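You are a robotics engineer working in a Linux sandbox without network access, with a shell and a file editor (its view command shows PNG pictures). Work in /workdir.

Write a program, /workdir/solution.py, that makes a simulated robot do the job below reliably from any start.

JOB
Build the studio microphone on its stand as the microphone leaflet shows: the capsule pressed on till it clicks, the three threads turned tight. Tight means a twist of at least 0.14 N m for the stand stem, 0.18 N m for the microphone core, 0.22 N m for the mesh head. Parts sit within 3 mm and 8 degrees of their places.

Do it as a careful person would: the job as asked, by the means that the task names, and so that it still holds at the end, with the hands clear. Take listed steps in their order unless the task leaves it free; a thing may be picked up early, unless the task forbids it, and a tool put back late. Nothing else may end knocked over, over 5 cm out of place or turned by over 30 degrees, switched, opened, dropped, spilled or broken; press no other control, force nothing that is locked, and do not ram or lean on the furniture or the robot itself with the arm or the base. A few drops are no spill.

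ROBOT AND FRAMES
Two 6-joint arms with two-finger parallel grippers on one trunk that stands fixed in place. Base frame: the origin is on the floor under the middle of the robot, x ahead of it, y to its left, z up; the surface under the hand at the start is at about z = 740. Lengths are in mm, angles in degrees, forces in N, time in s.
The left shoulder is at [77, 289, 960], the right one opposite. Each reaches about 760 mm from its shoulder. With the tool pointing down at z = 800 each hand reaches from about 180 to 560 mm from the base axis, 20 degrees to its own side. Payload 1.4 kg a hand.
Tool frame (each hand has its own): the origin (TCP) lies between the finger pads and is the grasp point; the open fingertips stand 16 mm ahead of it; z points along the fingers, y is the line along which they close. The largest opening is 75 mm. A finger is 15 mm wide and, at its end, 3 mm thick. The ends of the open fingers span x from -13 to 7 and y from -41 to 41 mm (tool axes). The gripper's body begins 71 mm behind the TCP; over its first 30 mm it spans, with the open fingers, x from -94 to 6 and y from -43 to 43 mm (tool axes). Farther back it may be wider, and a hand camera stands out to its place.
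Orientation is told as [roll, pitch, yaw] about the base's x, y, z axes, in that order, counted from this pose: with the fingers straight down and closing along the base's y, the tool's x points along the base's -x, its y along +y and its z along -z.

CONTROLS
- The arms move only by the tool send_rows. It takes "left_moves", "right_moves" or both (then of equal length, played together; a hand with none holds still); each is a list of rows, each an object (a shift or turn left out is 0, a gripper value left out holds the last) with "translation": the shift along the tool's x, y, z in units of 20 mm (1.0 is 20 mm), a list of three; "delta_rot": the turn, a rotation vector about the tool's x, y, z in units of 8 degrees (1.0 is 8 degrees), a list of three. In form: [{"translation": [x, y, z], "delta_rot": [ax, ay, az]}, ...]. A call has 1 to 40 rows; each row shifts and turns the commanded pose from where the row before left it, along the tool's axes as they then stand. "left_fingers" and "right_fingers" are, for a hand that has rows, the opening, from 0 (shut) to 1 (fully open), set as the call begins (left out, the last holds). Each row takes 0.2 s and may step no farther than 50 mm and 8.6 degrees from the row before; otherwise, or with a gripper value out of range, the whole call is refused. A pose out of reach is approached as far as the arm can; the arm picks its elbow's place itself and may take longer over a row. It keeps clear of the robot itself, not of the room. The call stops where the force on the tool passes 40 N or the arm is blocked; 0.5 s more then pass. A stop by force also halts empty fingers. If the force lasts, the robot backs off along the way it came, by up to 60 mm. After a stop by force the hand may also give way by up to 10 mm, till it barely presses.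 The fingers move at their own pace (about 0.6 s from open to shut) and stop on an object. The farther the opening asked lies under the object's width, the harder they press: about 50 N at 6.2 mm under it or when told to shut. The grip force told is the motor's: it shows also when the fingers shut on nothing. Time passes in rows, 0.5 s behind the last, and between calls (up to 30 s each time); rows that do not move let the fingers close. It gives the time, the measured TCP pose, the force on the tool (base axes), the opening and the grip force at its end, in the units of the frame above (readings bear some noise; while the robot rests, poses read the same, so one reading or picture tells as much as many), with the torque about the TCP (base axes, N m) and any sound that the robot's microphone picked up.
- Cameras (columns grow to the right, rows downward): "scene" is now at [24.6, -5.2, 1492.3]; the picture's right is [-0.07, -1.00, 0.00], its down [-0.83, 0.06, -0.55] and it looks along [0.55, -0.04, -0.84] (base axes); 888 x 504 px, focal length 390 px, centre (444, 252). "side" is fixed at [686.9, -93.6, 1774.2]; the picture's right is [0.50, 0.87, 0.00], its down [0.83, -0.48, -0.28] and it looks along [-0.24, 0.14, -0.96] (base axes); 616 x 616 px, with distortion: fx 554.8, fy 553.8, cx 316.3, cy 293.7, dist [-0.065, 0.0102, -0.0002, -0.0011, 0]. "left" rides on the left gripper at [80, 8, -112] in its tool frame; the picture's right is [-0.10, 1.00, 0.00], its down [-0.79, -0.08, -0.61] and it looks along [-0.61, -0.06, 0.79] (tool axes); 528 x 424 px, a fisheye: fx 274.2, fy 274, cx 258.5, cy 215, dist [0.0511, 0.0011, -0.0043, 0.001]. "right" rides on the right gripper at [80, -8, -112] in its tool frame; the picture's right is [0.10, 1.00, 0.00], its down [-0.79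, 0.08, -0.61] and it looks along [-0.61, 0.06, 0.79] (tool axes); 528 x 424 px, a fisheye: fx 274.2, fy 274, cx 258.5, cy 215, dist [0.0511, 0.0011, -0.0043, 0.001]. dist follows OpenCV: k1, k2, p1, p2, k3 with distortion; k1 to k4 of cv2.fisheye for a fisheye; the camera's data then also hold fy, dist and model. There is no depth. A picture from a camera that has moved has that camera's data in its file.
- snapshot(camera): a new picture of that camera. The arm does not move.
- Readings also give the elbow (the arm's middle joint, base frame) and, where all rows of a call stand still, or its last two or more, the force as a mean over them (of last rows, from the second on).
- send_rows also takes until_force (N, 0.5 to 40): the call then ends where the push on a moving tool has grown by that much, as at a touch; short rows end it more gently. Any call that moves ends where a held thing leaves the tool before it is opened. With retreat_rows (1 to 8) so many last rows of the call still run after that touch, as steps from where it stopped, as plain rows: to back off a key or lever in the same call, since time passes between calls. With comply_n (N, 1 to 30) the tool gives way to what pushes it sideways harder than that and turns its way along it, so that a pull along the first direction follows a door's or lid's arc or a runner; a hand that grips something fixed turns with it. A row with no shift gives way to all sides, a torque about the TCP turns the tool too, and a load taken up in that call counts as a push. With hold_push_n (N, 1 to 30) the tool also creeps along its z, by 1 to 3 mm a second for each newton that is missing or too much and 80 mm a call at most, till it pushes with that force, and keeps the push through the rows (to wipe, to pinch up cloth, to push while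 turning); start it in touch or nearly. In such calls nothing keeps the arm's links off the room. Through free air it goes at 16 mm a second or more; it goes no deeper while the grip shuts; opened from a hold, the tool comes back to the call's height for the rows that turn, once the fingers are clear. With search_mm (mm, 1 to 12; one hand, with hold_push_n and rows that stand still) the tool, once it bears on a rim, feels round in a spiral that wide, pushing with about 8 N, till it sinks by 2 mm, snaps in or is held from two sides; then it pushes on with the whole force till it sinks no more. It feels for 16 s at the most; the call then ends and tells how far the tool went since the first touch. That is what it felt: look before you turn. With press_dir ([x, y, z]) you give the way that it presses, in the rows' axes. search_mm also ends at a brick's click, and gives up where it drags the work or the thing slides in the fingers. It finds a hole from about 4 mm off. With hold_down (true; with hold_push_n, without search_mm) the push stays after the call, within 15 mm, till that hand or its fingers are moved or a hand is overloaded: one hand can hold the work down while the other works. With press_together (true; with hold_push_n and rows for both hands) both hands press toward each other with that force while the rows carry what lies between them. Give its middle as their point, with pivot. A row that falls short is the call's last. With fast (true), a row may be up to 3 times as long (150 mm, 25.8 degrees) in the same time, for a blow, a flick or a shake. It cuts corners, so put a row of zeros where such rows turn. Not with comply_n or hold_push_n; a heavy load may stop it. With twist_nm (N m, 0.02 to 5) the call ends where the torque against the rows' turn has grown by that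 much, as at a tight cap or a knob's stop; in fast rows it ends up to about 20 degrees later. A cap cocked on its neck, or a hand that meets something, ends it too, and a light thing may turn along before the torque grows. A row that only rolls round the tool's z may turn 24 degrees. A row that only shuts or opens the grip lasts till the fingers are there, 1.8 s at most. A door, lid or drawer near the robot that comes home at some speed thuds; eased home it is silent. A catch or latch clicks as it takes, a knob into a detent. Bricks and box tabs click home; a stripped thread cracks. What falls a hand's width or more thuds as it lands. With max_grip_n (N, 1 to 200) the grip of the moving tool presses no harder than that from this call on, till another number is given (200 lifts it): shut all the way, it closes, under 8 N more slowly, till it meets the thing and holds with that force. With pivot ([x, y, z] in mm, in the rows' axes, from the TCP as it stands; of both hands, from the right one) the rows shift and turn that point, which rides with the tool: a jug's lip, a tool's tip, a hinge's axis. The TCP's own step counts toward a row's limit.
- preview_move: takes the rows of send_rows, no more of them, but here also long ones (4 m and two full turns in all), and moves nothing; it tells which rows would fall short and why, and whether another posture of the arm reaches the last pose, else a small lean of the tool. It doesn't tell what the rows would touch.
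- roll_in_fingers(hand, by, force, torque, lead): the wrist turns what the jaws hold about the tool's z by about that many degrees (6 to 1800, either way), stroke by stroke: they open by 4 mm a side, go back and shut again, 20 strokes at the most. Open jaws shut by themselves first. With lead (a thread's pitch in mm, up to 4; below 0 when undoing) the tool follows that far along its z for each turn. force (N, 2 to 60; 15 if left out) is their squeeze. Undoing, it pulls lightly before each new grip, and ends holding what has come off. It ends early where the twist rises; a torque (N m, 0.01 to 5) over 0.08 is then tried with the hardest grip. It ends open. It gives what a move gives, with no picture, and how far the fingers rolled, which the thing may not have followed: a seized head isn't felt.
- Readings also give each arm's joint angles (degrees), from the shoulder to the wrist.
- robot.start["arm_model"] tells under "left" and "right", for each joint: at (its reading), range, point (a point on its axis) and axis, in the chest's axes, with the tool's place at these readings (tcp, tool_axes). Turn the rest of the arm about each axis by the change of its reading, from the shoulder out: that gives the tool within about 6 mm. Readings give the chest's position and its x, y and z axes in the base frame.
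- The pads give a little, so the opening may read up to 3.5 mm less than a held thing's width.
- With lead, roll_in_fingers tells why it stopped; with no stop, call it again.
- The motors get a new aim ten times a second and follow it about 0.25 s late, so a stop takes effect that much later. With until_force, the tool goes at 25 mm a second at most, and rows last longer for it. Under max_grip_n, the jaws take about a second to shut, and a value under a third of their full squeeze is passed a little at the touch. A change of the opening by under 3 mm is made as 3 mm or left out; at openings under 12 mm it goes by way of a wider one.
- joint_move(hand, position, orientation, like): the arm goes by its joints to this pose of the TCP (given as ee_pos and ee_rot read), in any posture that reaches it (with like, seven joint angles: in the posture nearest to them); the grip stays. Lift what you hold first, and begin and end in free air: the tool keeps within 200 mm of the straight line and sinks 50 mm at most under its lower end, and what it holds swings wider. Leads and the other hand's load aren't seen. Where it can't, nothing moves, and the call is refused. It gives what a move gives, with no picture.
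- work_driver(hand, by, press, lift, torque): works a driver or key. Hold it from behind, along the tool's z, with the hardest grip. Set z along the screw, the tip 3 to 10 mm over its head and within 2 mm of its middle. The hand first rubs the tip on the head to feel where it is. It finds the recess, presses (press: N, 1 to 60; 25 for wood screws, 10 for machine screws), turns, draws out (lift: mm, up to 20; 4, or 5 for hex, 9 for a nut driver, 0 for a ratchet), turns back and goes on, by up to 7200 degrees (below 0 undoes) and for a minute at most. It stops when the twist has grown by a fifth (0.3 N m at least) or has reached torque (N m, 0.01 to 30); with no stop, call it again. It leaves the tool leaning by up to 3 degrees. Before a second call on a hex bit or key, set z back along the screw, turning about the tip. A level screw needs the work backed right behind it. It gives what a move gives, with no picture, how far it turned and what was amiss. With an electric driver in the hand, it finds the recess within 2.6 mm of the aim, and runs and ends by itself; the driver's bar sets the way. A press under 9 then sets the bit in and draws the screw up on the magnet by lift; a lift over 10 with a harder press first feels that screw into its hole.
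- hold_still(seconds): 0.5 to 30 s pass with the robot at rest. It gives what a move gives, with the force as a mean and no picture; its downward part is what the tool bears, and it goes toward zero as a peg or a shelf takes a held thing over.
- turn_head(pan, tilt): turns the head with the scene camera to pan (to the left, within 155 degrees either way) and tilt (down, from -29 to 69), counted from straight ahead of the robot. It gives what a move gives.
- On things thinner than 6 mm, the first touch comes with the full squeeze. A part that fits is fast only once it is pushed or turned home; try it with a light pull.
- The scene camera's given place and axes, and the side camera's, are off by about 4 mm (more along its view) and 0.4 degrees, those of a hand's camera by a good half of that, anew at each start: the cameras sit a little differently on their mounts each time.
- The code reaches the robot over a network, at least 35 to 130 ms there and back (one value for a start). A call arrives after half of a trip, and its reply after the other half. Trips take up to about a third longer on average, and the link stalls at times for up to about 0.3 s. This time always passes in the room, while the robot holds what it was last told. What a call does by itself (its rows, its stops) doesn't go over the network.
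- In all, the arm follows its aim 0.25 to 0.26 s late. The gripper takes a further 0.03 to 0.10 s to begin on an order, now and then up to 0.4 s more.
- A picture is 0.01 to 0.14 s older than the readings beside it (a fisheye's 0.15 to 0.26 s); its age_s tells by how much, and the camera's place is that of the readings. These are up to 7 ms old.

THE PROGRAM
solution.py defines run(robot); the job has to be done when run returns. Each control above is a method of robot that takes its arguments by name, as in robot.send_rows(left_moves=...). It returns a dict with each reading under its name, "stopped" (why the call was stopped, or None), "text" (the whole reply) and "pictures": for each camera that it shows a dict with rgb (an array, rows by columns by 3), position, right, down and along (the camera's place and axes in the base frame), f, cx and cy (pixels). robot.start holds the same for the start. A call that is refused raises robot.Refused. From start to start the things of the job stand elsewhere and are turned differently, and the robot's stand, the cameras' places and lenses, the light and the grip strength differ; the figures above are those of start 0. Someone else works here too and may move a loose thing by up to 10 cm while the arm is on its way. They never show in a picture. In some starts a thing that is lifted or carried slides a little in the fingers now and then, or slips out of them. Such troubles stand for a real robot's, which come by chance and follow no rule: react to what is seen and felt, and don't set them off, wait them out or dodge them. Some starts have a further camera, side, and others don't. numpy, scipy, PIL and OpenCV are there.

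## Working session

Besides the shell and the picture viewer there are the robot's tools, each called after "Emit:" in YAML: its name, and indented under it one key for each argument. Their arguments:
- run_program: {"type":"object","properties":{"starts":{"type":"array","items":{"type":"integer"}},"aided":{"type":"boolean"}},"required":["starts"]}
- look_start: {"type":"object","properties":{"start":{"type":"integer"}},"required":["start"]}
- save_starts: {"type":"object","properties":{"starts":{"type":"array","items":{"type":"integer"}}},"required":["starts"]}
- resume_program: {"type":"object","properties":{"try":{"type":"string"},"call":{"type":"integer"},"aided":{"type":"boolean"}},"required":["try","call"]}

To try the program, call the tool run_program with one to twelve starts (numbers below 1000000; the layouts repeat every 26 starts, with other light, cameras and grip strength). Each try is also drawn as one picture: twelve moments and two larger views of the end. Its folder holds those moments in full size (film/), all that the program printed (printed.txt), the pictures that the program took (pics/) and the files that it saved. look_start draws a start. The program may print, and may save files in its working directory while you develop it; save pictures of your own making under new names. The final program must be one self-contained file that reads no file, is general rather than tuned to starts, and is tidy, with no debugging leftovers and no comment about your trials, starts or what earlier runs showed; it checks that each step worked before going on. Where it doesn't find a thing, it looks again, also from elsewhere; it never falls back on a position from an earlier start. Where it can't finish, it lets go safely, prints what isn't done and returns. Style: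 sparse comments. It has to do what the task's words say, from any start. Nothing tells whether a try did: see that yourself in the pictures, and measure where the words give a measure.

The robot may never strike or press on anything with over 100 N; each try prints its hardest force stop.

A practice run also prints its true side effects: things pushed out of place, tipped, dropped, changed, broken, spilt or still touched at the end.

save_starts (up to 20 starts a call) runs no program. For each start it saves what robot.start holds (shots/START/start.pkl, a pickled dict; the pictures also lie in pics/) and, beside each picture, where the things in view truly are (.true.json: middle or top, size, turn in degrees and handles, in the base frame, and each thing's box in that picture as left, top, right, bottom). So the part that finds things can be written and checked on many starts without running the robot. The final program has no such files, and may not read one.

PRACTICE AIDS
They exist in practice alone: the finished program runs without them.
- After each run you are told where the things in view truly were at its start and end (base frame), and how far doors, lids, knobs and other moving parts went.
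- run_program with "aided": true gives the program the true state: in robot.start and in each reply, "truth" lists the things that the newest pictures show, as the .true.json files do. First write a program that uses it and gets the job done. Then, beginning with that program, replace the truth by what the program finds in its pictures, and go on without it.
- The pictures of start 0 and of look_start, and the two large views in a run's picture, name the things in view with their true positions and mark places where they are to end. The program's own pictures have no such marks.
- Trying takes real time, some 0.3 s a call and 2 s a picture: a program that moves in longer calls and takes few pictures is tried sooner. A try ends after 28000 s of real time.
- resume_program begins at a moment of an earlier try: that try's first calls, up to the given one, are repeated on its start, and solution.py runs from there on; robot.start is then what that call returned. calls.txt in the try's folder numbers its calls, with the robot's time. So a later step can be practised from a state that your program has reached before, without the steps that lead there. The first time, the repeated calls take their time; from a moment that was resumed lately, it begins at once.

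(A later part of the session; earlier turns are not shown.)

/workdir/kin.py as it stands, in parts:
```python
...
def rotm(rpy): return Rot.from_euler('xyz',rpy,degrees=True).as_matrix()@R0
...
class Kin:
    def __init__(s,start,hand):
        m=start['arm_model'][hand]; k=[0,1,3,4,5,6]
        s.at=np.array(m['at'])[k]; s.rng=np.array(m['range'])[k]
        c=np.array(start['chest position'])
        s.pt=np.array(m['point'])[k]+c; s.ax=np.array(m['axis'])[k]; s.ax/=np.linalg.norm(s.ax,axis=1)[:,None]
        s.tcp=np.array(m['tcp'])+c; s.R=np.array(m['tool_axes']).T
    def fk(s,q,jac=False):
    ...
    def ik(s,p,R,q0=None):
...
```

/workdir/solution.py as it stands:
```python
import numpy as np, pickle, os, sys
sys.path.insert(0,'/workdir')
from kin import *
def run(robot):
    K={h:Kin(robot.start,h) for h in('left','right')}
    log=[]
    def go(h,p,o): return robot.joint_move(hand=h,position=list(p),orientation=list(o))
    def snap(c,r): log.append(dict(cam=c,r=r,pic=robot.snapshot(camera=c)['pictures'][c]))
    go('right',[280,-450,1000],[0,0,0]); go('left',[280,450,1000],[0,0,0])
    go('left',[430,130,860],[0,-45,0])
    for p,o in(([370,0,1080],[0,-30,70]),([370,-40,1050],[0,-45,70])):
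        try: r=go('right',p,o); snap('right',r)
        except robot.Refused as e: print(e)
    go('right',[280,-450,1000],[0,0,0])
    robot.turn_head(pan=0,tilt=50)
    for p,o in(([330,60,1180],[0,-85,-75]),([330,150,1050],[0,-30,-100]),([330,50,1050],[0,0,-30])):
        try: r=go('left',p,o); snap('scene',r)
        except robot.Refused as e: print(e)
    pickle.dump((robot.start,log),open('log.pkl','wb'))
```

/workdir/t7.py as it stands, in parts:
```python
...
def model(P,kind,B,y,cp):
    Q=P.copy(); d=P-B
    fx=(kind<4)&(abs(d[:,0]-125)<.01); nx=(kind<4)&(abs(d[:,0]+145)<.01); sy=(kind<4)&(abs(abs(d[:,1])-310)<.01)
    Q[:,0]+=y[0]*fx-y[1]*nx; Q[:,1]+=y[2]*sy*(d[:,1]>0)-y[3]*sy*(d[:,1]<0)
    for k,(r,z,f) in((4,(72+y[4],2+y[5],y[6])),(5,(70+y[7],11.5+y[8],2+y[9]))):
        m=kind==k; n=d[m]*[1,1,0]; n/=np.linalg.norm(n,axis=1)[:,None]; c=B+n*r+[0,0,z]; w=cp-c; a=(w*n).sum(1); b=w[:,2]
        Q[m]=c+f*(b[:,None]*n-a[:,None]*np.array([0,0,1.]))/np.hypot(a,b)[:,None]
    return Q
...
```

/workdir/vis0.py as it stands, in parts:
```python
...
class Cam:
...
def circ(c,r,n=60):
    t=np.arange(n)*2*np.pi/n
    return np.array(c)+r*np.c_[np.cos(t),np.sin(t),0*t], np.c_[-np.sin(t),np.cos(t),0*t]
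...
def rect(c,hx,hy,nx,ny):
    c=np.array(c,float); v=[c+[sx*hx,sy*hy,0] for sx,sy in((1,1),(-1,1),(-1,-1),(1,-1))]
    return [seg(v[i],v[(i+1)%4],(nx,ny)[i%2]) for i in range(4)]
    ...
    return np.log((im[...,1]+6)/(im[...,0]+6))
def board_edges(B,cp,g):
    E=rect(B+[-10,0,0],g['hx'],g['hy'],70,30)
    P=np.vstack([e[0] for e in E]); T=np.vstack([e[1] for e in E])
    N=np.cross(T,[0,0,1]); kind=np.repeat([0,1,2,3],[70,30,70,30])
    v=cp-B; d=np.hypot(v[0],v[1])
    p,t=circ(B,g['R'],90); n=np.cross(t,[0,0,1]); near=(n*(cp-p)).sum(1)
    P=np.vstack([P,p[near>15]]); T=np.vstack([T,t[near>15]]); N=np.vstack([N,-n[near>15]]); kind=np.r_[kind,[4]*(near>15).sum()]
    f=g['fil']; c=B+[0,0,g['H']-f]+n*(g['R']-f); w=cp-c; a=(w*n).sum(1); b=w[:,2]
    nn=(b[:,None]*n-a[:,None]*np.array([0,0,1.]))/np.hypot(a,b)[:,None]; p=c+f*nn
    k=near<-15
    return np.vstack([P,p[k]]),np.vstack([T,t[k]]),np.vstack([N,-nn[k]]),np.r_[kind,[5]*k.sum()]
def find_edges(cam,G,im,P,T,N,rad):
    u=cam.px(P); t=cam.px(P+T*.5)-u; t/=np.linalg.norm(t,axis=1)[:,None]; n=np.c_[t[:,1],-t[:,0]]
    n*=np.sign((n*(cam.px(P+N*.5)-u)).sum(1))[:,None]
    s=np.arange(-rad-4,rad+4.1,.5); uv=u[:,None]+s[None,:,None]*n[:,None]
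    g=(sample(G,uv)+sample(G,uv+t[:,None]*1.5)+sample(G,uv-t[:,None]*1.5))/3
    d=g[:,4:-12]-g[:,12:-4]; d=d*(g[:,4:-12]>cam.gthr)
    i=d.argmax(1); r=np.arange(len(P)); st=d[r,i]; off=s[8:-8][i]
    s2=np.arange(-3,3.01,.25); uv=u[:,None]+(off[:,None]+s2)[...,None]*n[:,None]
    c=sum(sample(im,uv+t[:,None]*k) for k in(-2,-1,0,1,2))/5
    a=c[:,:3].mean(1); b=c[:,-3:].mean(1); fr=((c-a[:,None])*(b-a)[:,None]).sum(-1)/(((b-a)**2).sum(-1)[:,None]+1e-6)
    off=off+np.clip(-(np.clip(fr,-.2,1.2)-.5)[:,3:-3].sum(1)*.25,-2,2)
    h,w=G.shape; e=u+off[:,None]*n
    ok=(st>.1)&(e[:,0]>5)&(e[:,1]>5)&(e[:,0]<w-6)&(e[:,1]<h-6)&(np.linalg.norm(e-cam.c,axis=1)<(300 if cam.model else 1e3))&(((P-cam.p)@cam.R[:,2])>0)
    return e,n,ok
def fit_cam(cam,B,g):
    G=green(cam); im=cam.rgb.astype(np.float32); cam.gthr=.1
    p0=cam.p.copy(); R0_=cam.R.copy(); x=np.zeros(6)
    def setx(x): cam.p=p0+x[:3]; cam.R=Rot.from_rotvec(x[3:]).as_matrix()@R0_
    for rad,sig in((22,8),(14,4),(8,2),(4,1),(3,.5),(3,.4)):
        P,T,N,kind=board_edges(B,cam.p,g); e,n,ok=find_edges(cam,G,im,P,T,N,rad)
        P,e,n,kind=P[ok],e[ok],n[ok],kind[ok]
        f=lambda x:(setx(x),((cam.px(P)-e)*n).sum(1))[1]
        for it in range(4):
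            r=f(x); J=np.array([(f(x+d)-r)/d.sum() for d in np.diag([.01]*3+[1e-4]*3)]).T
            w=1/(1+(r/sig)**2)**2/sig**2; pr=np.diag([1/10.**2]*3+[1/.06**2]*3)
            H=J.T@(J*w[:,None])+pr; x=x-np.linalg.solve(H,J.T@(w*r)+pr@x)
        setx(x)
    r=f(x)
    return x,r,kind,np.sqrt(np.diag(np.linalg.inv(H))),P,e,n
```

```bash
cd /workdir
python3 - <<'E'
import re
s=open('/workdir/vis0.py').read()
a=s.index('def board_edges'); b=s.index('def find_edges')
s=s[:a]+'''def board_edges(B,cp,g=None):
    E=rect(B+[-10,0,0],135,310,70,30)
    P=[e[0] for e in E]; T=[e[1] for e in E]; N=[np.cross(t,[0,0,1]) for t in T]; kind=list(np.repeat([0,1,2,3],[70,30,70,30]))
    p,t=circ(B,72,90); n=np.cross(t,[0,0,1]); near=(n*(cp-p)).sum(1)
    for k,m,(r,z,f) in((4,near>15,(67.4,5.3,5.3)),(5,near<-15,(68.4,10,4.4))):
        c=B+n*r+[0,0,z]; w=cp-c; a=(w*n).sum(1); b=w[:,2]
        nn=(b[:,None]*n-a[:,None]*np.array([0,0,1.]))/np.hypot(a,b)[:,None]
        P.append((c+f*nn)[m]); T.append(t[m]); N.append(-nn[m]); kind+=[k]*m.sum()
    return np.vstack(P),np.vstack(T),np.vstack(N),np.array(kind)
'''+s[b:]
s=s.replace("    return e,n,ok\ndef fit_cam","    return e+n*.1,n,ok\ndef fit_cam").replace("return x,r,kind,np.sqrt(np.diag(np.linalg.inv(H))),P,e,n","return x,r,kind,H,P,e,n")
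open('/workdir/vis0.py','w').write(s)
E
cat > t3.py <<'E'
from vis0 import *
from scipy.optimize import least_squares
mp={'left':np.array([79.5,7.8,-111.9]),'right':np.array([79.5,-7.8,-111.9])}
for run in (1,12,21):
    st,log=pickle.load(open(f'/workdir/runs/007_start{run}/log.pkl','rb'))
    B=log[0]['B']
    for h in('left','right'):
        K=Kin(st,h); D=[]
        for l in log[1:]:
            if l['h']!=h: continue
            c=Cam(l['pic']); p0,Rc=c.p.copy(),c.R.copy(); pm=np.array(l['r'][h+'_ee_pos']); Rm=rotm(l['r'][h+'_ee_rot'])
            x,r,kind,H,P,e,n=fit_cam(c,B,None)
            q=np.array(l['r'][h+'_joint angles'])[[0,1,3,4,5,6]]; q,_=K.ik(pm,Rm,q); qc,_=K.ik(*l['cmd'],q)
            D.append((q,qc,pm,Rm,p0,Rc,c.p,c.R,H))
        mR=Rot.from_matrix([d[3].T@d[5] for d in D]).mean().as_matrix()
        def tau(q):
            p,R,P,A=K.fk(q,True); com=[(P[1]+P[2])/2,(P[2]+P[3])/2,P[4],p+R@[-30,0,-110]]; m=[1.2,1.,.5,.9]; first=[1,2,3,5]
            return np.array([sum(np.cross(c-P[j],[0,0,-9.8*mm])@A[j] for c,mm,f in zip(com,m,first) if j<=f)/1000 for j in range(6)])
        Ts=[tau(d[0]) for d in D]
        def res(x,mode):
            out=[]
            for (q,qc,pm,Rm,p0,Rc,p1,R1,H),T in zip(D,Ts):
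                qq=q+x[:6]
                if mode>=1: qq=qq+x[15:21]*T
                if mode>=2: qq=qq+x[21:27]*np.clip((qc-q)/.2,-1,1)
                if mode>=3: qq=qq+x[27:33]*np.tanh(T/.1)
                if mode>=4: qq=qq+x[33:39]*np.radians(q-[0,30,90,30,90,0])
                p,R=K.fk(qq); pc=p+R@(mp[h]+x[6:9])+x[12:15]; Rn=R@Rot.from_rotvec(np.radians(x[9:12])).as_matrix()@mR
                dr=Rot.from_matrix(Rn@R1.T).as_rotvec()
                out.append(np.r_[pc-p1+np.cross(dr,p-pc),3*np.degrees(dr)])
            return np.array(out)
        for mode in range(5):
            pr=np.r_[[1/2]*6,[1/2]*3,[1/.3]*3,[1/3]*3,[1/1.]*6,[1/.5]*12,[1/.5]*6]
            s=least_squares(lambda x:np.r_[res(x,mode).ravel(),pr*x],np.zeros(39),loss='soft_l1',f_scale=1.5); r=res(s.x,mode)
            print('   ',mode,1.48*np.median(abs(r),0)/[1,1,1,3,3,3],end='')
        x=s.x; print('\n',run,h,'off',x[:6],'mount',x[6:12],'base',x[12:15],'\n     comp',x[15:21],'bl',x[21:27],'sg',x[27:33],'gain',x[33:])
E
python3 t3.py
```

```text
    0 [0.9  0.69 1.17 0.16 0.16 0.2 ]    1 [0.87 0.83 0.93 0.16 0.11 0.2 ]    2 [0.96 0.67 1.05 0.2  0.13 0.17]    3 [0.95 0.67 1.05 0.2  0.13 0.17]    4 [0.97 0.6  1.   0.16 0.07 0.19]
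 1 left off [-0.43 -1.04 -0.07 -1.7   0.32 -1.29] mount [ 0.   -0.51 -0.22 -0.13  0.15  0.05] base [-8.45 -2.22 -0.4 ] 
     comp [0.   0.06 0.12 0.1  0.05 0.02] bl [-0.12 -0.04  0.   -0.01 -0.01  0.03] sg [ 0.   -0.06 -0.   -0.08 -0.1   0.03] gain [ 0.31  0.1   0.02 -0.28 -0.29 -0.24]
    0 [1.08 0.67 0.76 0.21 0.17 0.27]    1 [1.03 0.76 0.57 0.24 0.15 0.28]    2 [0.68 0.46 0.59 0.18 0.18 0.29]    3 [0.63 0.44 0.59 0.19 0.16 0.29]    4 [0.53 0.37 0.53 0.18 0.17 0.24]
 1 right off [ 0.47 -0.02  0.44 -0.72  2.3   0.08] mount [ 2.87  0.46 -4.19  0.07 -0.21 -0.03] base [-1.1   1.32  2.01] 
     comp [ 0.    0.01  0.03  0.24 -0.49 -0.  ] bl [-0.13 -0.05  0.04 -0.05 -0.03  0.02] sg [ 0.   -0.    0.03 -0.05  0.14  0.  ] gain [ 0.12  0.24  0.08  0.15  0.14 -0.13]
    0 [0.86 0.77 1.16 0.25 0.17 0.27]    1 [0.86 0.74 1.23 0.25 0.19 0.27]    2 [0.62 0.53 1.12 0.24 0.16 0.15]    3 [0.63 0.53 1.13 0.23 0.15 0.16]    4 [0.6  0.67 1.14 0.19 0.13 0.23]
 12 left off [-0.61 -0.94 -0.75 -0.88  0.17  1.1 ] mount [-1.76 -1.62  0.01 -0.07 -0.04  0.04] base [-6.44 -0.38 -3.77] 
     comp [ 0.    0.05  0.16  0.2  -0.1   0.03] bl [-0.15 -0.07 -0.01 -0.02  0.06 -0.03] sg [ 0.   -0.06 -0.05 -0.09 -0.05  0.07] gain [ 0.59  0.27  0.1  -0.11  0.05 -0.18]
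    0 [0.81 0.84 0.82 0.19 0.16 0.21]    1 [0.89 0.89 0.77 0.19 0.14 0.22]    2 [1.06 0.64 0.48 0.18 0.13 0.21]    3 [1.05 0.61 0.47 0.17 0.12 0.21]    4 [0.76 0.64 0.48 0.19 0.13 0.18]
 12 right off [-0.1  -0.11 -0.28  0.22  0.28  1.32] mount [ 0.46  2.26 -0.9  -0.02  0.06 -0.06] base [ 0.96 -1.49  1.65] 
     comp [ 0.    0.05  0.07  0.44 -0.36  0.02] bl [-0.12 -0.05  0.03 -0.01 -0.03 -0.07] sg [-0.   -0.01 -0.02  0.02  0.1   0.05] gain [ 0.12  0.22  0.34  0.35  0.05 -0.15]
    0 [1.05 1.08 1.26 0.24 0.15 0.38]    1 [0.85 0.93 1.07 0.18 0.2  0.32]    2 [0.79 0.48 1.1  0.23 0.27 0.28]    3 [0.89 0.52 1.03 0.21 0.23 0.32]    4 [0.52 0.48 0.96 0.2  0.26 0.24]
 21 left off [-1.21 -0.75 -0.1  -0.88 -2.38 -2.58] mount [-1.82 -1.42  0.11 -0.11  0.3   0.1 ] base [-2.65 -2.23 -0.46] 
     comp [-0.   -0.04  0.29  0.7   0.12 -0.13] bl [-0.21  0.02  0.01  0.07 -0.11 -0.12] sg [-0.   -0.05 -0.01 -0.05  0.09 -0.36] gain [ 0.06  0.51 -0.29 -0.31 -0.77 -0.29]
    0 [0.57 0.95 0.41 0.08 0.05 0.16]    1 [0.55 0.82 0.33 0.11 0.07 0.14]    2 [0.44 0.61 0.3  0.09 0.08 0.13]    3 [0.45 0.6  0.3  0.08 0.07 0.1 ]    4 [0.41 0.62 0.31 0.09 0.07 0.08]
 21 right off [-0.01  0.04  0.23 -1.34 -0.08  2.35] mount [ 0.84  0.89 -0.33  0.06  0.06 -0.  ] base [-3.97 -2.22  0.27] 
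     comp [ 0.   -0.01  0.04 -0.14 -0.19  0.03] bl [-0.1  -0.03 -0.01  0.02 -0.01 -0.02] sg [-0.    0.    0.01 -0.07 -0.02  0.07] gain [-0.02  0.16 -0.14 -0.15  0.02 -0.12]
```

```bash
cd /workdir
cat > t10.py <<'E'
from vis0 import *
st=pickle.load(open('shots/2/start.pkl','rb')); K=Kin(st,'left')
log=pickle.load(open('runs/006_start2/log.pkl','rb')); D=[];T=[]
for p,R,r in log:
    qc,_=K.ik(p,R); qm,_=K.ik(np.array(r['left_ee_pos']),rotm(r['left_ee_rot']))
    qm=(qm+np.array(r['left_joint angles'])[[0,1,3,4,5,6]])/2
    pp,RR,P,A=K.fk(qm,True); J=np.vstack([np.cross(A,pp-P).T/1000,A.T])
    T.append(J.T@np.r_[r['left_wrist_force'],r['left_moment']]); D.append(np.radians(qm-qc))
D,T=np.array(D),np.array(T)
for j in range(6):
    a=np.polyfit(D[:,j],T[:,j],1); print(j,a,np.corrcoef(D[:,j],T[:,j])[0,1],T[:,j].std(),T[:,j].std()/D[:,j].std())
E
python3 t10.py
```

```text
0 [ 7.19 -0.01] 0.07268775101736862 0.2732340543352559 98.86905034576797
1 [7.51 0.06] 0.10680939736748525 0.4165004648954016 70.31603093099278
2 [115.4    0.01] 0.6719756311076492 0.9010026735040729 171.72676769720306
3 [-51.75   0.03] -0.4494838208430741 0.5319538914321275 115.12931140660612
4 [-2.53  0.  ] -0.08333893289744057 0.09614894652857905 30.337453206831494
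5 [ 7.36 -0.  ] 0.479675421459845 0.04469599841826922 15.352673929977158
```

```bash
mkdir -p /workdir/src && cd /workdir && cat > src/10_geometry.py <<'E'
"""Builds the studio microphone on its stand.

Lengths are in mm, angles in degrees, poses are 4x4 matrices in the base frame. Every round part
has its origin in the middle of its underside and z along its axis.
"""
import itertools
from collections import namedtuple

import cv2
import numpy as np
from scipy.spatial.transform import Rotation

X, Y, Z = np.eye(3)
TOOL_DOWN = np.diag([-1.0, 1.0, -1.0])


class Trouble(Exception):
    """A step did not work out."""


# ---------------------------------------------------------------- geometry

def norm(v):
    return np.linalg.norm(v, axis=-1)


def unit(v):
    return v / (norm(v)[..., None] + 1e-12)


def dot(a, b):
    return (a * b).sum(-1)


def angle_between(a, b):
    return np.degrees(np.arccos(np.clip(dot(a, b), -1, 1)))


def turn(vector):
    """Rotation matrices for rotation vectors in degrees."""
    v = np.radians(vector)
    return Rotation.from_rotvec(v.reshape(-1, 3)).as_matrix().reshape(v.shape + (3,))


def about(axis, angle):
    return turn(np.multiply.outer(angle, axis))


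def turn_vector(R):
    return np.degrees(Rotation.from_matrix(R).as_rotvec())


def heading(angle):
    return about(Z, angle)[..., 0]


def bearing(v):
    return np.degrees(np.arctan2(v[..., 1], v[..., 0]))


def pose(R=np.eye(3), p=(0, 0, 0)):
    T = np.zeros(np.broadcast_shapes(np.shape(R)[:-2], np.shape(p)[:-1]) + (4, 4))
    T[..., :3, :3], T[..., :3, 3], T[..., 3, 3] = R, p, 1
    return T


def shift(p):
    return pose(p=p)


def rotate(R, v):
    return (R[..., :3, :3] @ np.asarray(v, float)[..., None])[..., 0]


def inverse(T):
    R = np.swapaxes(T[..., :3, :3], -1, -2)
    return pose(R, -rotate(R, T[..., :3, 3]))


def carry(T, points):
    """Points (n, 3) under the poses T (..., 4, 4)."""
    return np.asarray(points) @ np.swapaxes(T[..., :3, :3], -1, -2) + T[..., None, :3, 3]


def nudge(T, step):
    """Shift by step[:3] and turn by step[3:] about the pose's own origin, in the outer axes."""
    return pose(turn(step[..., 3:]) @ T[..., :3, :3], T[..., :3, 3] + step[..., :3])


def step_between(A, B):
    R = B[..., :3, :3] @ np.swapaxes(A[..., :3, :3], -1, -2)
    return np.concatenate([B[..., :3, 3] - A[..., :3, 3], turn_vector(R)], -1)


def swing(point, axis, angle):
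    """The motion that turns the world about a line."""
    return shift(point) @ pose(about(axis, angle)) @ shift(-np.asarray(point))


def axis_pose(origin, axis):
    """A pose with z along axis."""
    z = unit(np.asarray(axis, float))
    x = unit(np.cross(np.where(np.abs(z[..., 2:]) > 0.9, Y, Z), z))
    return pose(np.stack([x, np.cross(z, x), z], -1), origin)


def aim(yaw, pitch, roll=0.0):
    """Tool axes: fingers pitched from straight down toward the heading yaw, rolled about themselves."""
    return about(Z, yaw) @ about(Y, -np.asarray(pitch, float)) @ TOOL_DOWN @ about(Z, roll)


def straight(A, B, mm=10.0, degrees=4.0):
    """Poses from A (left out) to B along a line."""
    step = step_between(A, B)
    n = int(np.ceil(max(norm(step[:3]) / mm, norm(step[3:]) / degrees, 1e-6)))
    return nudge(A, np.outer(np.arange(1, n + 1) / n, step))


def grid(*values):
    return [g.ravel() for g in np.meshgrid(*values, indexing="ij")]


def robust_fit(residuals, x, steps, prior, sigma, weight=1.0, rounds=3):
    """Gauss-Newton with outliers weighed down; residuals takes a batch of parameter vectors."""
    for _ in range(rounds):
        r = residuals(np.vstack([x, x + np.diag(steps)]))
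        J, r = ((r[1:] - r[0]) / steps[:, None]).T, r[0]
        w = weight / (sigma * (1 + (r / (2 * sigma)) ** 2)) ** 2
        info = J.T @ (J * w[:, None]) + prior
        x = x - np.linalg.solve(info, J.T @ (w * r) + prior @ x)
    return x, info


# ---------------------------------------------------------------- kinematics

class Chain:
    """One arm. Its six joints are counted from the pose with the upper arm upright and the tool down."""

    UPPER, FORE, WRIST, TOOL = 264.0, np.array([245.0, 0, 60]), 73.95, np.array([44.0, 0, 166.3])
    LIMITS = np.array([[-140, 140], [-88, 118], [-88, 85], [-178, -2], [-88, 88], [-118, 118]], float)

    def __init__(self, start, side):
        points = np.array(start["arm_model"][side]["point"]) + start["chest position"]
        self.root = np.r_[points[0, :2], points[1, 2]]
        self.neck = norm(points[1] - self.root)

    def links(self, q):
        """Shoulder, elbow, fourth joint, wrist centre, and the tool's pose."""
        base = about(Z, q[..., 0])
        upper, fore, wrist = (base @ about(Y, q[..., 1:k].sum(-1)) for k in (2, 3, 4))
        shoulder = self.root + self.neck * base[..., 0]
        elbow = shoulder + self.UPPER * upper[..., 2]
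        fourth = elbow + fore @ self.FORE
        centre = fourth - self.WRIST * wrist[..., 2]
        R = wrist @ about(X, q[..., 4]) @ about(Z, q[..., 5]) @ TOOL_DOWN
        return shoulder, elbow, fourth, centre, pose(R, centre + R @ self.TOOL)

    def tool(self, q):
        return self.links(q)[4]

    def joints(self, T):
        """Joint angles for the poses T; not a number where the arm is too short."""
        R = T[..., :3, :3]
        w = T[..., :3, 3] - R @ self.TOOL - self.root
        yaw = bearing(w)
        M = about(Z, -yaw) @ R @ TOOL_DOWN
        pitch = np.arctan2(M[..., 0, 2], M[..., 2, 2])
        r = norm(w[..., :2]) - self.neck + self.WRIST * np.sin(pitch)
        h = w[..., 2] + self.WRIST * np.cos(pitch)
        d, a, b = np.hypot(r, h), self.UPPER, norm(self.FORE)
        with np.errstate(invalid="ignore"):
            upper = np.arctan2(r, h) - np.arccos((a * a + d * d - b * b) / (2 * a * d))
            bend = np.pi / 2 - np.arccos((a * a + b * b - d * d) / (2 * a * b))
        fore = bend + np.arctan2(self.FORE[2], self.FORE[0])
        return np.degrees(np.stack([np.radians(yaw), upper, fore, pitch - upper - fore,
                                    -np.arcsin(np.clip(M[..., 1, 2], -1, 1)),
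                                    np.arctan2(M[..., 1, 0], M[..., 1, 1])], -1))

    def room(self, q):
        """Degrees left to the nearest joint limit or to the stretched elbow."""
        room = np.minimum(q - self.LIMITS[:, 0], self.LIMITS[:, 1] - q).min(-1)
        return np.nan_to_num(np.minimum(room, (q[..., 2] + 68) / 2), nan=-90)

    def jacobian(self, q):
        """Tool motion (mm, degrees) per degree of each joint."""
        return step_between(self.tool(q), self.tool(q + 0.01 * np.eye(6))).T / 0.01

    def gravity(self, q):
        """Rough torques (N m) of the arm's weight on its joints."""
        shoulder, elbow, fourth, centre, T = self.links(q)
        hand = T[..., :3, 3] + rotate(T, [-30, 0, -110])
        out = heading(q[..., 0])
        side = np.cross(Z, out)
        on_fourth = 9 * (hand - fourth)
        on_elbow = 9 * (hand - elbow) + 10 * (fourth - elbow)
        on_shoulder = on_elbow + 30 * (elbow - shoulder)
        roll = -9 * dot(hand - centre, side) * np.cos(np.radians(q[..., 1:4].sum(-1)))
        return np.stack([dot(on_shoulder, out), dot(on_elbow, out), dot(on_fourth, out), roll], -1) / 1000
E
cat > src/20_camera.py <<'E'


# ---------------------------------------------------------------- cameras

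def sample(image, uv):
    flat = np.asarray(uv, np.float32).reshape(-1, 2)
    n = len(flat)
    rows = np.resize(flat, (max(1, -(-n // 1024)) * 1024, 2)).reshape(-1, 1024, 2)
    out = cv2.remap(image, rows, None, cv2.INTER_LINEAR, borderMode=cv2.BORDER_REPLICATE)
    return out.reshape((-1,) + image.shape[2:])[:n].reshape(uv.shape[:-1] + image.shape[2:])


class View:
    """A picture with its lens and the pose T of its camera (x right, y down, z along)."""

    def __init__(self, picture):
        self.rgb = picture["rgb"].astype(np.float32)
        axes = np.array([picture["right"], picture["down"], picture["along"]]).T
        self.T = pose(Rotation.from_matrix(axes).as_matrix(), picture["position"])
        self.focal = np.array([picture["f"], picture.get("fy", picture["f"])])
        self.centre = np.array([picture["cx"], picture["cy"]]) - 0.5
        self.fisheye = picture["dist"] if picture.get("model") == "fisheye" else None
        self.log = np.log(cv2.GaussianBlur(self.rgb, (0, 0), 0.8) + 6)
        self.green = self.log[..., 1] - self.log[..., 0]
        self.bright = self.log.mean(-1)

    @property
    def eye(self):
        return self.T[:3, 3]

    def _stretch(self, angle):
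        k, a = self.fisheye, angle * angle
        return 1 + a * (k[0] + a * (k[1] + a * (k[2] + a * k[3])))

    def lens(self, q):
        """Pixels of points given in the camera's axes."""
        if self.fisheye is None:
            return q[..., :2] / np.maximum(q[..., 2:], 1e-3) * self.focal + self.centre
        r = np.hypot(q[..., 0], q[..., 1]) + 1e-9
        angle = np.arctan2(r, q[..., 2])
        return q[..., :2] * (angle * self._stretch(angle) / r)[..., None] * self.focal + self.centre

    def pixels(self, points):
        return self.lens((points - self.eye) @ self.T[:3, :3])

    def rays(self, uv):
        xy = (uv - self.centre) / self.focal
        angle = r = norm(xy) + 1e-9
        if self.fisheye is None:
            angle = np.arctan(r)
        else:
            for _ in range(6):
                angle = r / self._stretch(angle)
        return np.concatenate([xy * (np.sin(angle) / r)[..., None], np.cos(angle)[..., None]], -1) @ self.T[:3, :3].T

    def ground(self, uv, z):
        d = self.rays(uv)
        return self.eye + d * ((z - self.eye[2]) / np.minimum(d[..., 2], -1e-3))[..., None]

    def pixel_grid(self):
        h, w = self.green.shape
        return np.stack(np.meshgrid(np.arange(w, dtype=float), np.arange(h, dtype=float)), -1)

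    def inside(self, uv, border=5):
        h, w = self.green.shape
        ok = (uv >= border).all(-1) & (uv[..., 0] < w - border) & (uv[..., 1] < h - border)
        return ok if self.fisheye is None else ok & (norm(uv - self.centre) < 305)

    def across(self, points, tangents, outward):
        """Pixels of edge points, with the picture's directions along and across each edge."""
        uv = self.pixels(points)
        along = unit(self.pixels(points + 0.3 * tangents) - uv)
        normal = along[:, ::-1] * [1, -1]
        return uv, along, normal * np.where(dot(normal, self.pixels(points + 0.3 * outward) - uv) < 0, -1, 1)[:, None]

    @staticmethod
    def profiles(image, uv, along, normal, offsets):
        line = uv[:, None] + offsets[:, None] * normal[:, None]
        return sum(sample(image, line + k * along[:, None]) for k in (-1.5, 0, 1.5)) / 3

    def find_steps(self, image, floor, points, tangents, outward, reach):
        """Where image falls outward by most, from above floor, near each edge point."""
        uv, along, normal = self.across(points, tangents, outward)
        offsets = np.arange(-reach - 2, reach + 2.1, 0.5)
        level = self.profiles(image, uv, along, normal, offsets)
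        fall = (level[:, :-8] - level[:, 8:]) * (level[:, :-8] > floor)
        uv = uv + offsets[4:-4][fall.argmax(1), None] * normal
        colour = self.profiles(self.rgb, uv, along, normal, np.arange(-3, 3.1, 0.25))
        first, last = colour[:, :3].mean(1)[:, None], colour[:, -3:].mean(1)[:, None]
        share = dot(colour - first, last - first) / (dot(last - first, last - first) + 1e-6)
        uv = uv + normal * np.clip(0.25 * (0.5 - np.clip(share, -0.2, 1.2))[:, 3:-3].sum(1), -2, 2)[:, None]
        return uv, normal, (fall.max(1) > 0.1) & self.inside(uv)

    def locate(self, outline, image, floor, covariance):
        """Refines the camera's pose on known edges; gives the step, its covariance and the edges matched."""
        start, prior, step = self.T, np.linalg.inv(covariance), np.zeros(6)
        points = outline()[0]
        seen = points[self.inside(self.pixels(points))]
        if len(seen) < 12:
            return step, covariance, 0
        moved = self.lens(carry(inverse(nudge(start, np.linalg.cholesky(covariance).T)), seen))
        doubt = np.median(np.sqrt(((moved - self.pixels(seen)) ** 2).sum((0, 2))))
        for reach in [r for r in (32, 22, 14, 8) if r < 3 * doubt] + [5, 3, 3]:
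            edges = outline()
            uv, normal, ok = self.find_steps(image, floor, *edges, reach)
            points, uv, normal = edges[0][ok], uv[ok], normal[ok]

            def misses(steps):
                return dot(self.lens(carry(inverse(nudge(start, steps)), points)) - uv, normal)

            step, info = robust_fit(misses, step, np.full(6, 0.01), prior, max(0.3, reach / 5 - 0.3), 0.3)
            self.T = nudge(start, step)
        return step, np.linalg.inv(info), int((np.abs(misses(step)) < 0.8).sum())


# ---------------------------------------------------------------- the work board

TABLE_Z, BOARD_Z = 740.0, 752.0
BOARD_MIDDLE, BOARD_HALF = np.array([-10.0, 0, 0]), np.array([135.0, 310.0])


def polyline(corners, spacing):
    """Points and directions along a chain of corners."""
    points, tangents = [], []
    for a, b in zip(corners, corners[1:]):
        n = max(1, round(norm(b - a) / spacing))
        points.append(a + np.outer((np.arange(n) + 0.5) / n, b - a))
        tangents.append(np.tile(unit(b - a), (n, 1)))
    return np.vstack(points), np.vstack(tangents)


def rectangle(middle, half, spacing):
    signs = np.array([[1, 1, 0], [-1, 1, 0], [-1, -1, 0], [1, -1, 0], [1, 1, 0]])
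    points, tangents = polyline(middle + signs * np.r_[half, 0], spacing)
    return points, tangents, np.cross(tangents, Z)


def green_outline(site, eye):
    """The edges of the board's green top: its rim and the outline of the stand base. site is the base's pose."""
    eye = carry(inverse(site), eye[None])[0]
    edges = [rectangle(BOARD_MIDDLE, BOARD_HALF, 8)]
    out = heading(np.arange(0, 360, 4.0))
    facing = dot(out, eye - 72 * out)
    for part, (r, z, fillet) in ((facing > 15, (67.5, 5.3, 5.3)), (facing < -15, (68.5, 10, 4.4))):
        n = out[part]
        to_eye = eye - r * n - z * Z
        bulge = unit(to_eye[:, 2:] * n - dot(to_eye, n)[:, None] * Z)
        edges.append((r * n + z * Z + fillet * bulge, np.cross(Z, n), -bulge))
    points, tangents, outward = map(np.vstack, zip(*edges))
    return carry(site, points), rotate(site, tangents), rotate(site, outward)


def board_colour(view, site):
    """The board's log colour in this picture, or None where too little of it shows."""
    x, y = grid(np.arange(-135, 120, 8.0), np.arange(-300, 301, 8.0))
    points = carry(site, np.c_[x, y, 0 * x][np.hypot(x, y) > 80])
    uv = view.pixels(points)
    colours = sample(view.log, uv[view.inside(uv)])
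    green = colours[:, 1] - colours[:, 0]
    if len(green) < 30 or np.percentile(green, 90) < 0.1:
        return None
    colours = colours[green > np.percentile(green, 90) - 0.08]
    return np.median(colours - colours.mean(1)[:, None], 0) + np.percentile(colours.mean(1), 65)


def locate_on_board(view, site, covariance):
    colour = board_colour(view, site)
    if colour is None:
        return np.zeros(6), covariance, 0
    return view.locate(lambda: green_outline(site, view.eye), view.green, colour[1] - colour[0] - 0.16, covariance)


def find_site(view):
    """The stand base's pose from the head camera's picture of the green board, or None."""
    place = view.ground(view.pixel_grid(), BOARD_Z)
    near = (np.abs(place[..., 0] - 500) < 350) & (np.abs(place[..., 1]) < 650)
    green = cv2.medianBlur(view.green, 5)
    mask = near & (green > np.percentile(green[near], 95) - 0.13)
    count, labels, stats, _ = cv2.connectedComponentsWithStats(
        cv2.morphologyEx(mask.astype(np.uint8), cv2.MORPH_OPEN, np.ones((3, 3))))
    if count < 2:
        return None
    board = place[labels == 1 + stats[1:, cv2.CC_STAT_AREA].argmax()]
    middle, size, yaw = cv2.minAreaRect(board[:, :2].astype(np.float32))
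    if np.abs(np.sort(size) - 2 * BOARD_HALF).max() > 45:
        return None
    yaw = (yaw + (90 if size[0] > size[1] else 0) + 90) % 180 - 90
    site = pose(about(Z, yaw), [*middle, BOARD_Z]) @ shift(-BOARD_MIDDLE)
    told = view.T
    if locate_on_board(view, site, np.diag([8, 8, 5, 0.4, 0.4, 1.0]) ** 2)[2] < 120:
        return None
    error = told @ inverse(view.T) @ site
    view.T = told
    return pose(about(Z, bearing(error[:3, 0])), [*error[:2, 3], BOARD_Z])
E
cat > src/40_arm.py <<'E'


# ---------------------------------------------------------------- arms

FINGER_RIDGE = np.array([[5.8, 3.5, 12], [5.8, 4.2, 7.5], [5.8, 5.3, 0.7], [5.8, 7.7, -12.2], [5.8, 9.5, -17.4],
                         [5.8, 13.7, -27], [5.8, 17.2, -35.8], [5.8, 21.9, -47]])
FINGER_BACK = np.array([[-3, 0.3, 15.2], [-8.1, 0.3, 13.2], [-13.5, 0.3, 7.3], [-21.7, 0.45, -1.6], [-28.7, 0.9, -11],
                        [-36.3, 1.4, -19.9]])
CAMERA_PLACE = np.array([79.5, 7.8, -111.9])
CAMERA_AXES = np.array([[-0.0976, -0.7872, -0.609], [0.9952, -0.0771, -0.0598], [0.0001, -0.6119, 0.791]])


def finger_outline(opening):
    edges = []
    for sign in (1, -1):
        for line, outward in ((FINGER_RIDGE, sign * Y), (FINGER_BACK, Z - 3 * sign * Y)):
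            points, tangents = polyline((line + [0, opening / 2, 0]) * [1, sign, 1], 3)
            edges.append((points, tangents, np.tile(unit(outward), (len(points), 1))))
    return tuple(map(np.vstack, zip(*edges)))


class Calibration:
    """How the hand and its camera truly lie for given readings, as a Kalman filter fed by pictures."""

    OFFSET, ROOT, SAG, MOUNT, LOCAL = slice(0, 6), slice(6, 9), slice(9, 13), slice(13, 19), slice(19, 25)
    SPREAD = np.r_[1, 1, 1, 1.8, 1.8, 2, 7, 7, 5, 0.05, 0.1, 0.3, 0.3, 2.2, 2.2, 2.2, 0.3, 0.3, 0.3,
                   0.8, 0.8, 1.0, 0.2, 0.2, 0.25]
    PLAY = 0.12

    def __init__(self, chain, side):
        self.chain = chain
        self.x = np.zeros(len(self.SPREAD))
        self.x[self.SAG] = 0.02, 0.1, 0.1, 0
        self.P = np.diag(self.SPREAD ** 2)
        self.slack = 0.0
        mirror = np.array([1, 1 if side == "left" else -1, 1])
        axes = mirror[:, None] * CAMERA_AXES * [mirror[1], 1, 1]
        self.nominal_mount = pose(Rotation.from_matrix(axes).as_matrix(), CAMERA_PLACE * mirror)

    def _bend(self, q, x):
        bend = x[..., self.OFFSET].copy() + 0 * q
        bend[..., 0] -= self.slack
        bend[..., 1:5] += x[..., self.SAG] * self.chain.gravity(q)
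        return bend

    def tool(self, q, x=None):
        x = self.x if x is None else x
        return nudge(shift(x[..., self.ROOT]) @ self.chain.tool(q + self._bend(q, x)), x[..., self.LOCAL])

    def joints(self, T):
        """The readings at which the tool truly has the poses T."""
        true = self.chain.joints(shift(-self.x[self.ROOT]) @ nudge(T, -self.x[self.LOCAL]))
        return true - self._bend(np.nan_to_num(true) - self.x[self.OFFSET], self.x)

    def mount(self, x=None):
        return nudge(self.nominal_mount, (self.x if x is None else x)[..., self.MOUNT])

    def moved(self, change):
        self.slack = np.clip(self.slack + change[0], -self.PLAY, self.PLAY)
        keep = np.ones(len(self.x))
        keep[self.LOCAL] = np.exp(-norm(change) / 40 - 0.02)
        self.x *= keep
        self.P = self.P * np.outer(keep, keep) + np.diag((1 - keep ** 2) * self.SPREAD ** 2)

    def _learn(self, view, camera, locate, least):
        view.T = camera(self.x)
        J = step_between(view.T, camera(self.x + 0.01 * np.eye(len(self.x)))).T / 0.01
        before = J @ self.P @ J.T
        step, after, matched = locate(before)
        good = matched >= least and step @ np.linalg.solve(before, step) < 40
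        if good:
            gain = self.P @ J.T @ np.linalg.inv(before)
            self.x = self.x + gain @ step
            self.P = self.P - gain @ (before - after) @ gain.T
        view.T = camera(self.x)
        return good

    def learn_mount(self, view, opening):
        return self._learn(view, self.mount, lambda spread: view.locate(
            lambda: finger_outline(opening), -view.bright, -np.inf, spread), 45)

    def learn_place(self, view, q, site):
        return self._learn(view, lambda x: self.tool(q, x) @ self.mount(x),
                           lambda spread: locate_on_board(view, site, spread), 30)


class Arm:
    """One arm with its hand. Poses handed in and out are true ones; the calibration stands between."""

    def __init__(self, robot, side):
        self.robot, self.side = robot, side
        self.chain = Chain(robot.start, side)
        self.model = Calibration(self.chain, side)
        self.q = None
        self.read(robot.start)
        self.command = self.q.copy()

    def read(self, reply):
        side = self.side
        R = Rotation.from_euler("xyz", reply[side + "_ee_rot"], degrees=True).as_matrix() @ TOOL_DOWN
        q = self.chain.joints(pose(R, reply[side + "_ee_pos"]))
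        if self.q is not None:
            self.model.moved(q - self.q)
        self.q, self.reply = q, reply
        self.opening = reply[side + "_gripper_width"]
        self.force = np.array(reply[side + "_wrist_force"])
        self.torque = np.array(reply[side + "_moment"])

    @property
    def pose(self):
        return self.model.tool(self.q)

    def run(self, commands, opening=None, **options):
        """Plays joint commands, one a row. False where the robot cut them short."""
        commands = np.array(commands)
        if np.isnan(commands).any():
            raise Trouble("a pose is out of reach")
        if opening is not None:
            options[self.side + "_fingers"] = float(np.clip(opening / 75, 0, 1))
        for first in range(0, len(commands), 40):
            chunk = np.vstack([self.command, commands[first:first + 40]])
            poses = self.chain.tool(chunk)
            steps = inverse(poses[:-1]) @ poses[1:]
            rows = [{"translation": (D[:3, 3] / 20).tolist(), "delta_rot": (turn_vector(D[:3, :3]) / 8).tolist()}
                    for D in steps]
            self.read(self.robot.send_rows(**{self.side + "_moves": rows}, **options))
            self.command = chunk[-1]
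            if self.reply["stopped"] or any(key.startswith(self.side + " hand out of reach") for key in self.reply):
                self.command = self.q.copy()
                return False
        return True

    def follow(self, waypoints, speed=1.0, **options):
        """Moves through joint waypoints, easing in and out."""
        q = np.vstack([self.command, waypoints])
        if np.isnan(q).any():
            raise Trouble("a pose is out of reach")
        q = np.vstack([np.linspace(a, b, int(np.abs(b - a).max()) + 2)[1:] for a, b in zip(q, q[1:])])
        q = np.vstack([self.command, q])
        poses = self.chain.tool(q)
        steps = step_between(poses[:-1], poses[1:])
        cost = np.max([norm(steps[:, :3]) / 38, norm(steps[:, 3:]) / 7.5, np.abs(np.diff(q, axis=0)).max(1) / 9], 0)
        time = np.r_[0, np.cumsum(cost / speed + 1e-9)]
        n = int(np.ceil(time[-1] + min(2, 2 * time[-1])))
        pace = np.minimum(1, np.minimum(np.arange(1, n + 1), np.arange(n, 0, -1)) / 2.9)
        at = np.cumsum(pace) / pace.sum() * time[-1]
        return self.run(np.array([np.interp(at, time, joint) for joint in q.T]).T, **options)

    def line(self, target, speed=1.0, **options):
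        return self.follow(self.model.joints(straight(self.pose, target)), speed, **options)

    def settle(self, target, within=0.8, rounds=4):
        """Trims the command till the readings show the tool at the target."""
        for _ in range(rounds):
            miss = step_between(self.pose, target)
            if norm(miss[:3]) < within and norm(miss[3:]) < within:
                break
            wanted = self.model.joints(target)
            self.follow([wanted + np.clip(self.command - self.q, -1.5, 1.5)], 0.5)

    def fingers(self, opening, **options):
        rows = 1 + int(abs(opening - self.opening) / 15)
        return self.run([self.command] * rows, opening, **options)

    def snapshot(self):
        view = View(self.robot.snapshot(camera=self.side)["pictures"][self.side])
        view.T = self.pose @ self.model.mount()
        return view
E
cat > build.py <<'E'
import glob,sys
s=''.join(open(f).read() for f in sorted(glob.glob('/workdir/src/*.py')))
open('/workdir/mic.py','w').write(s)
if len(sys.argv)>1: open('/workdir/solution.py','w').write(s)
E
python3 build.py
cat > t11.py <<'E'
from mic import *
import pickle,time
np.set_printoptions(precision=2,suppress=True,linewidth=200)
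class Rb: pass
for run in (1,12,21):
    st,log=pickle.load(open(f'/workdir/runs/007_start{run}/log.pkl','rb'))
    v=View(log[0]['pic']); t=time.time(); site=find_site(v); print(site[:3,3]-log[0]['B'],bearing(site[:3,0]),time.time()-t)
    rb=Rb(); rb.start=st
    for h in('left','right'):
        A=Arm(rb,h); out=[]
        for l in log[1:]:
            if l['h']!=h: continue
            A.read(l['r']); v=View(l['pic'])
            A.model.slack=np.clip(A.chain.joints(pose(l['cmd'][1],l['cmd'][0]))[0]-A.q[0],-.12,.12)
            g1=A.model.learn_mount(v,A.opening); T0=A.pose; g2=A.model.learn_place(v,A.q,site); d=step_between(T0,A.pose)
            out.append(np.r_[d,g1,g2])
            assert np.abs(A.model.joints(A.pose)-A.q).max()<.03
        out=np.array(out); print(h,out[:,6:].sum(0),norm(out[:,:3]).round(1),np.sqrt((out[6:,:6]**2).mean(0)),'\n  ',A.model.x[:19])
E
python3 t11.py
```

```text
[2.59 3.11 0.  ] 0.280441266603715 0.06345915794372559
left [24. 24.] [10.6  2.4  2.3  0.2  1.3  2.   0.9  2.6  0.4  1.2  1.6  0.7  1.1  1.2  1.   1.2  1.2  1.3  1.5  0.3  1.7  0.9  2.8  0.8] [0.51 0.79 1.03 0.28 0.17 0.22] 
   [  0.56  -0.59  -0.37  -2.21   0.23  -1.31 -10.36   0.45  -0.65   0.02   0.11   0.44  -0.14  -0.6    0.52   0.01  -0.1    0.56   0.04]
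right [24. 24.] [6.1 3.4 1.4 5.4 0.7 1.6 1.6 1.7 2.4 2.5 1.7 1.7 0.8 1.9 0.9 1.1 1.5 1.7 0.9 0.9 1.1 1.1 2.  1.7] [0.93 0.83 0.97 0.26 0.16 0.19] 
   [ 0.81 -0.21  0.24 -0.76 -2.57  0.06  0.11  2.64 -0.43 -0.01  0.07  0.24 -0.06  0.71 -1.11 -3.4  -0.24  0.24  0.04]
[-7.57  1.69  0.  ] 0.36629437639488066 0.06279587745666504
left [24. 24.] [13.4  2.1  0.8  3.8  2.   1.2  2.2  3.   1.2  1.6  1.8  1.   1.3  1.4  0.5  1.5  1.5  2.   1.9  1.6  0.9  2.6  1.2  0.4] [0.58 0.79 1.35 0.28 0.19 0.31] 
   [  0.73  -0.62  -0.38  -1.6    0.11   0.93 -19.22  -0.5   -2.41   0.02   0.1    0.44  -0.08  -2.89  -1.06   0.22  -0.03   0.2    0.01]
right [24. 24.] [7.9 2.8 0.3 1.2 1.8 2.1 1.1 1.5 1.5 0.9 0.7 1.9 0.8 0.7 0.9 0.6 0.9 1.  1.2 1.  1.3 1.2 1.3 0.2] [0.65 0.6  0.67 0.21 0.13 0.17] 
   [ 0.31 -0.02  0.17  0.29 -0.39 -1.18 -6.18 -1.98 -0.38 -0.    0.03  0.09 -0.12 -1.27  1.18 -1.65 -0.16  0.41 -0.05]
[-5.6  -3.04  0.  ] -0.17554574446038862 0.05410265922546387
left [24. 24.] [7.8 1.8 1.2 2.  1.7 3.  0.9 0.9 0.8 1.2 1.3 1.1 2.  0.8 1.9 1.5 1.2 1.3 1.4 1.5 0.9 1.3 0.5 0.2] [0.39 0.54 1.03 0.16 0.14 0.29] 
   [ 0.72 -0.18 -0.21 -0.92 -2.56 -2.48 -8.14  0.2  -1.16  0.01  0.13  0.35  0.23 -1.62 -0.66 -3.35 -0.13  0.38  0.08]
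right [24. 24.] [10.2  1.3  1.3  0.8  1.1  0.4  0.3  0.6  0.6  0.6  0.6  0.9  1.1  1.5  1.   1.4  0.6  1.2  1.1  0.8  1.3  0.1  0.8  0.6] [0.39 0.71 0.44 0.12 0.07 0.17] 
   [ -0.3   -0.44   0.26  -1.67  -0.02  -2.47 -12.76  -3.08   0.67   0.02   0.05   0.12  -0.03  -0.05  -0.08   1.86   0.07   0.33  -0.17]
```

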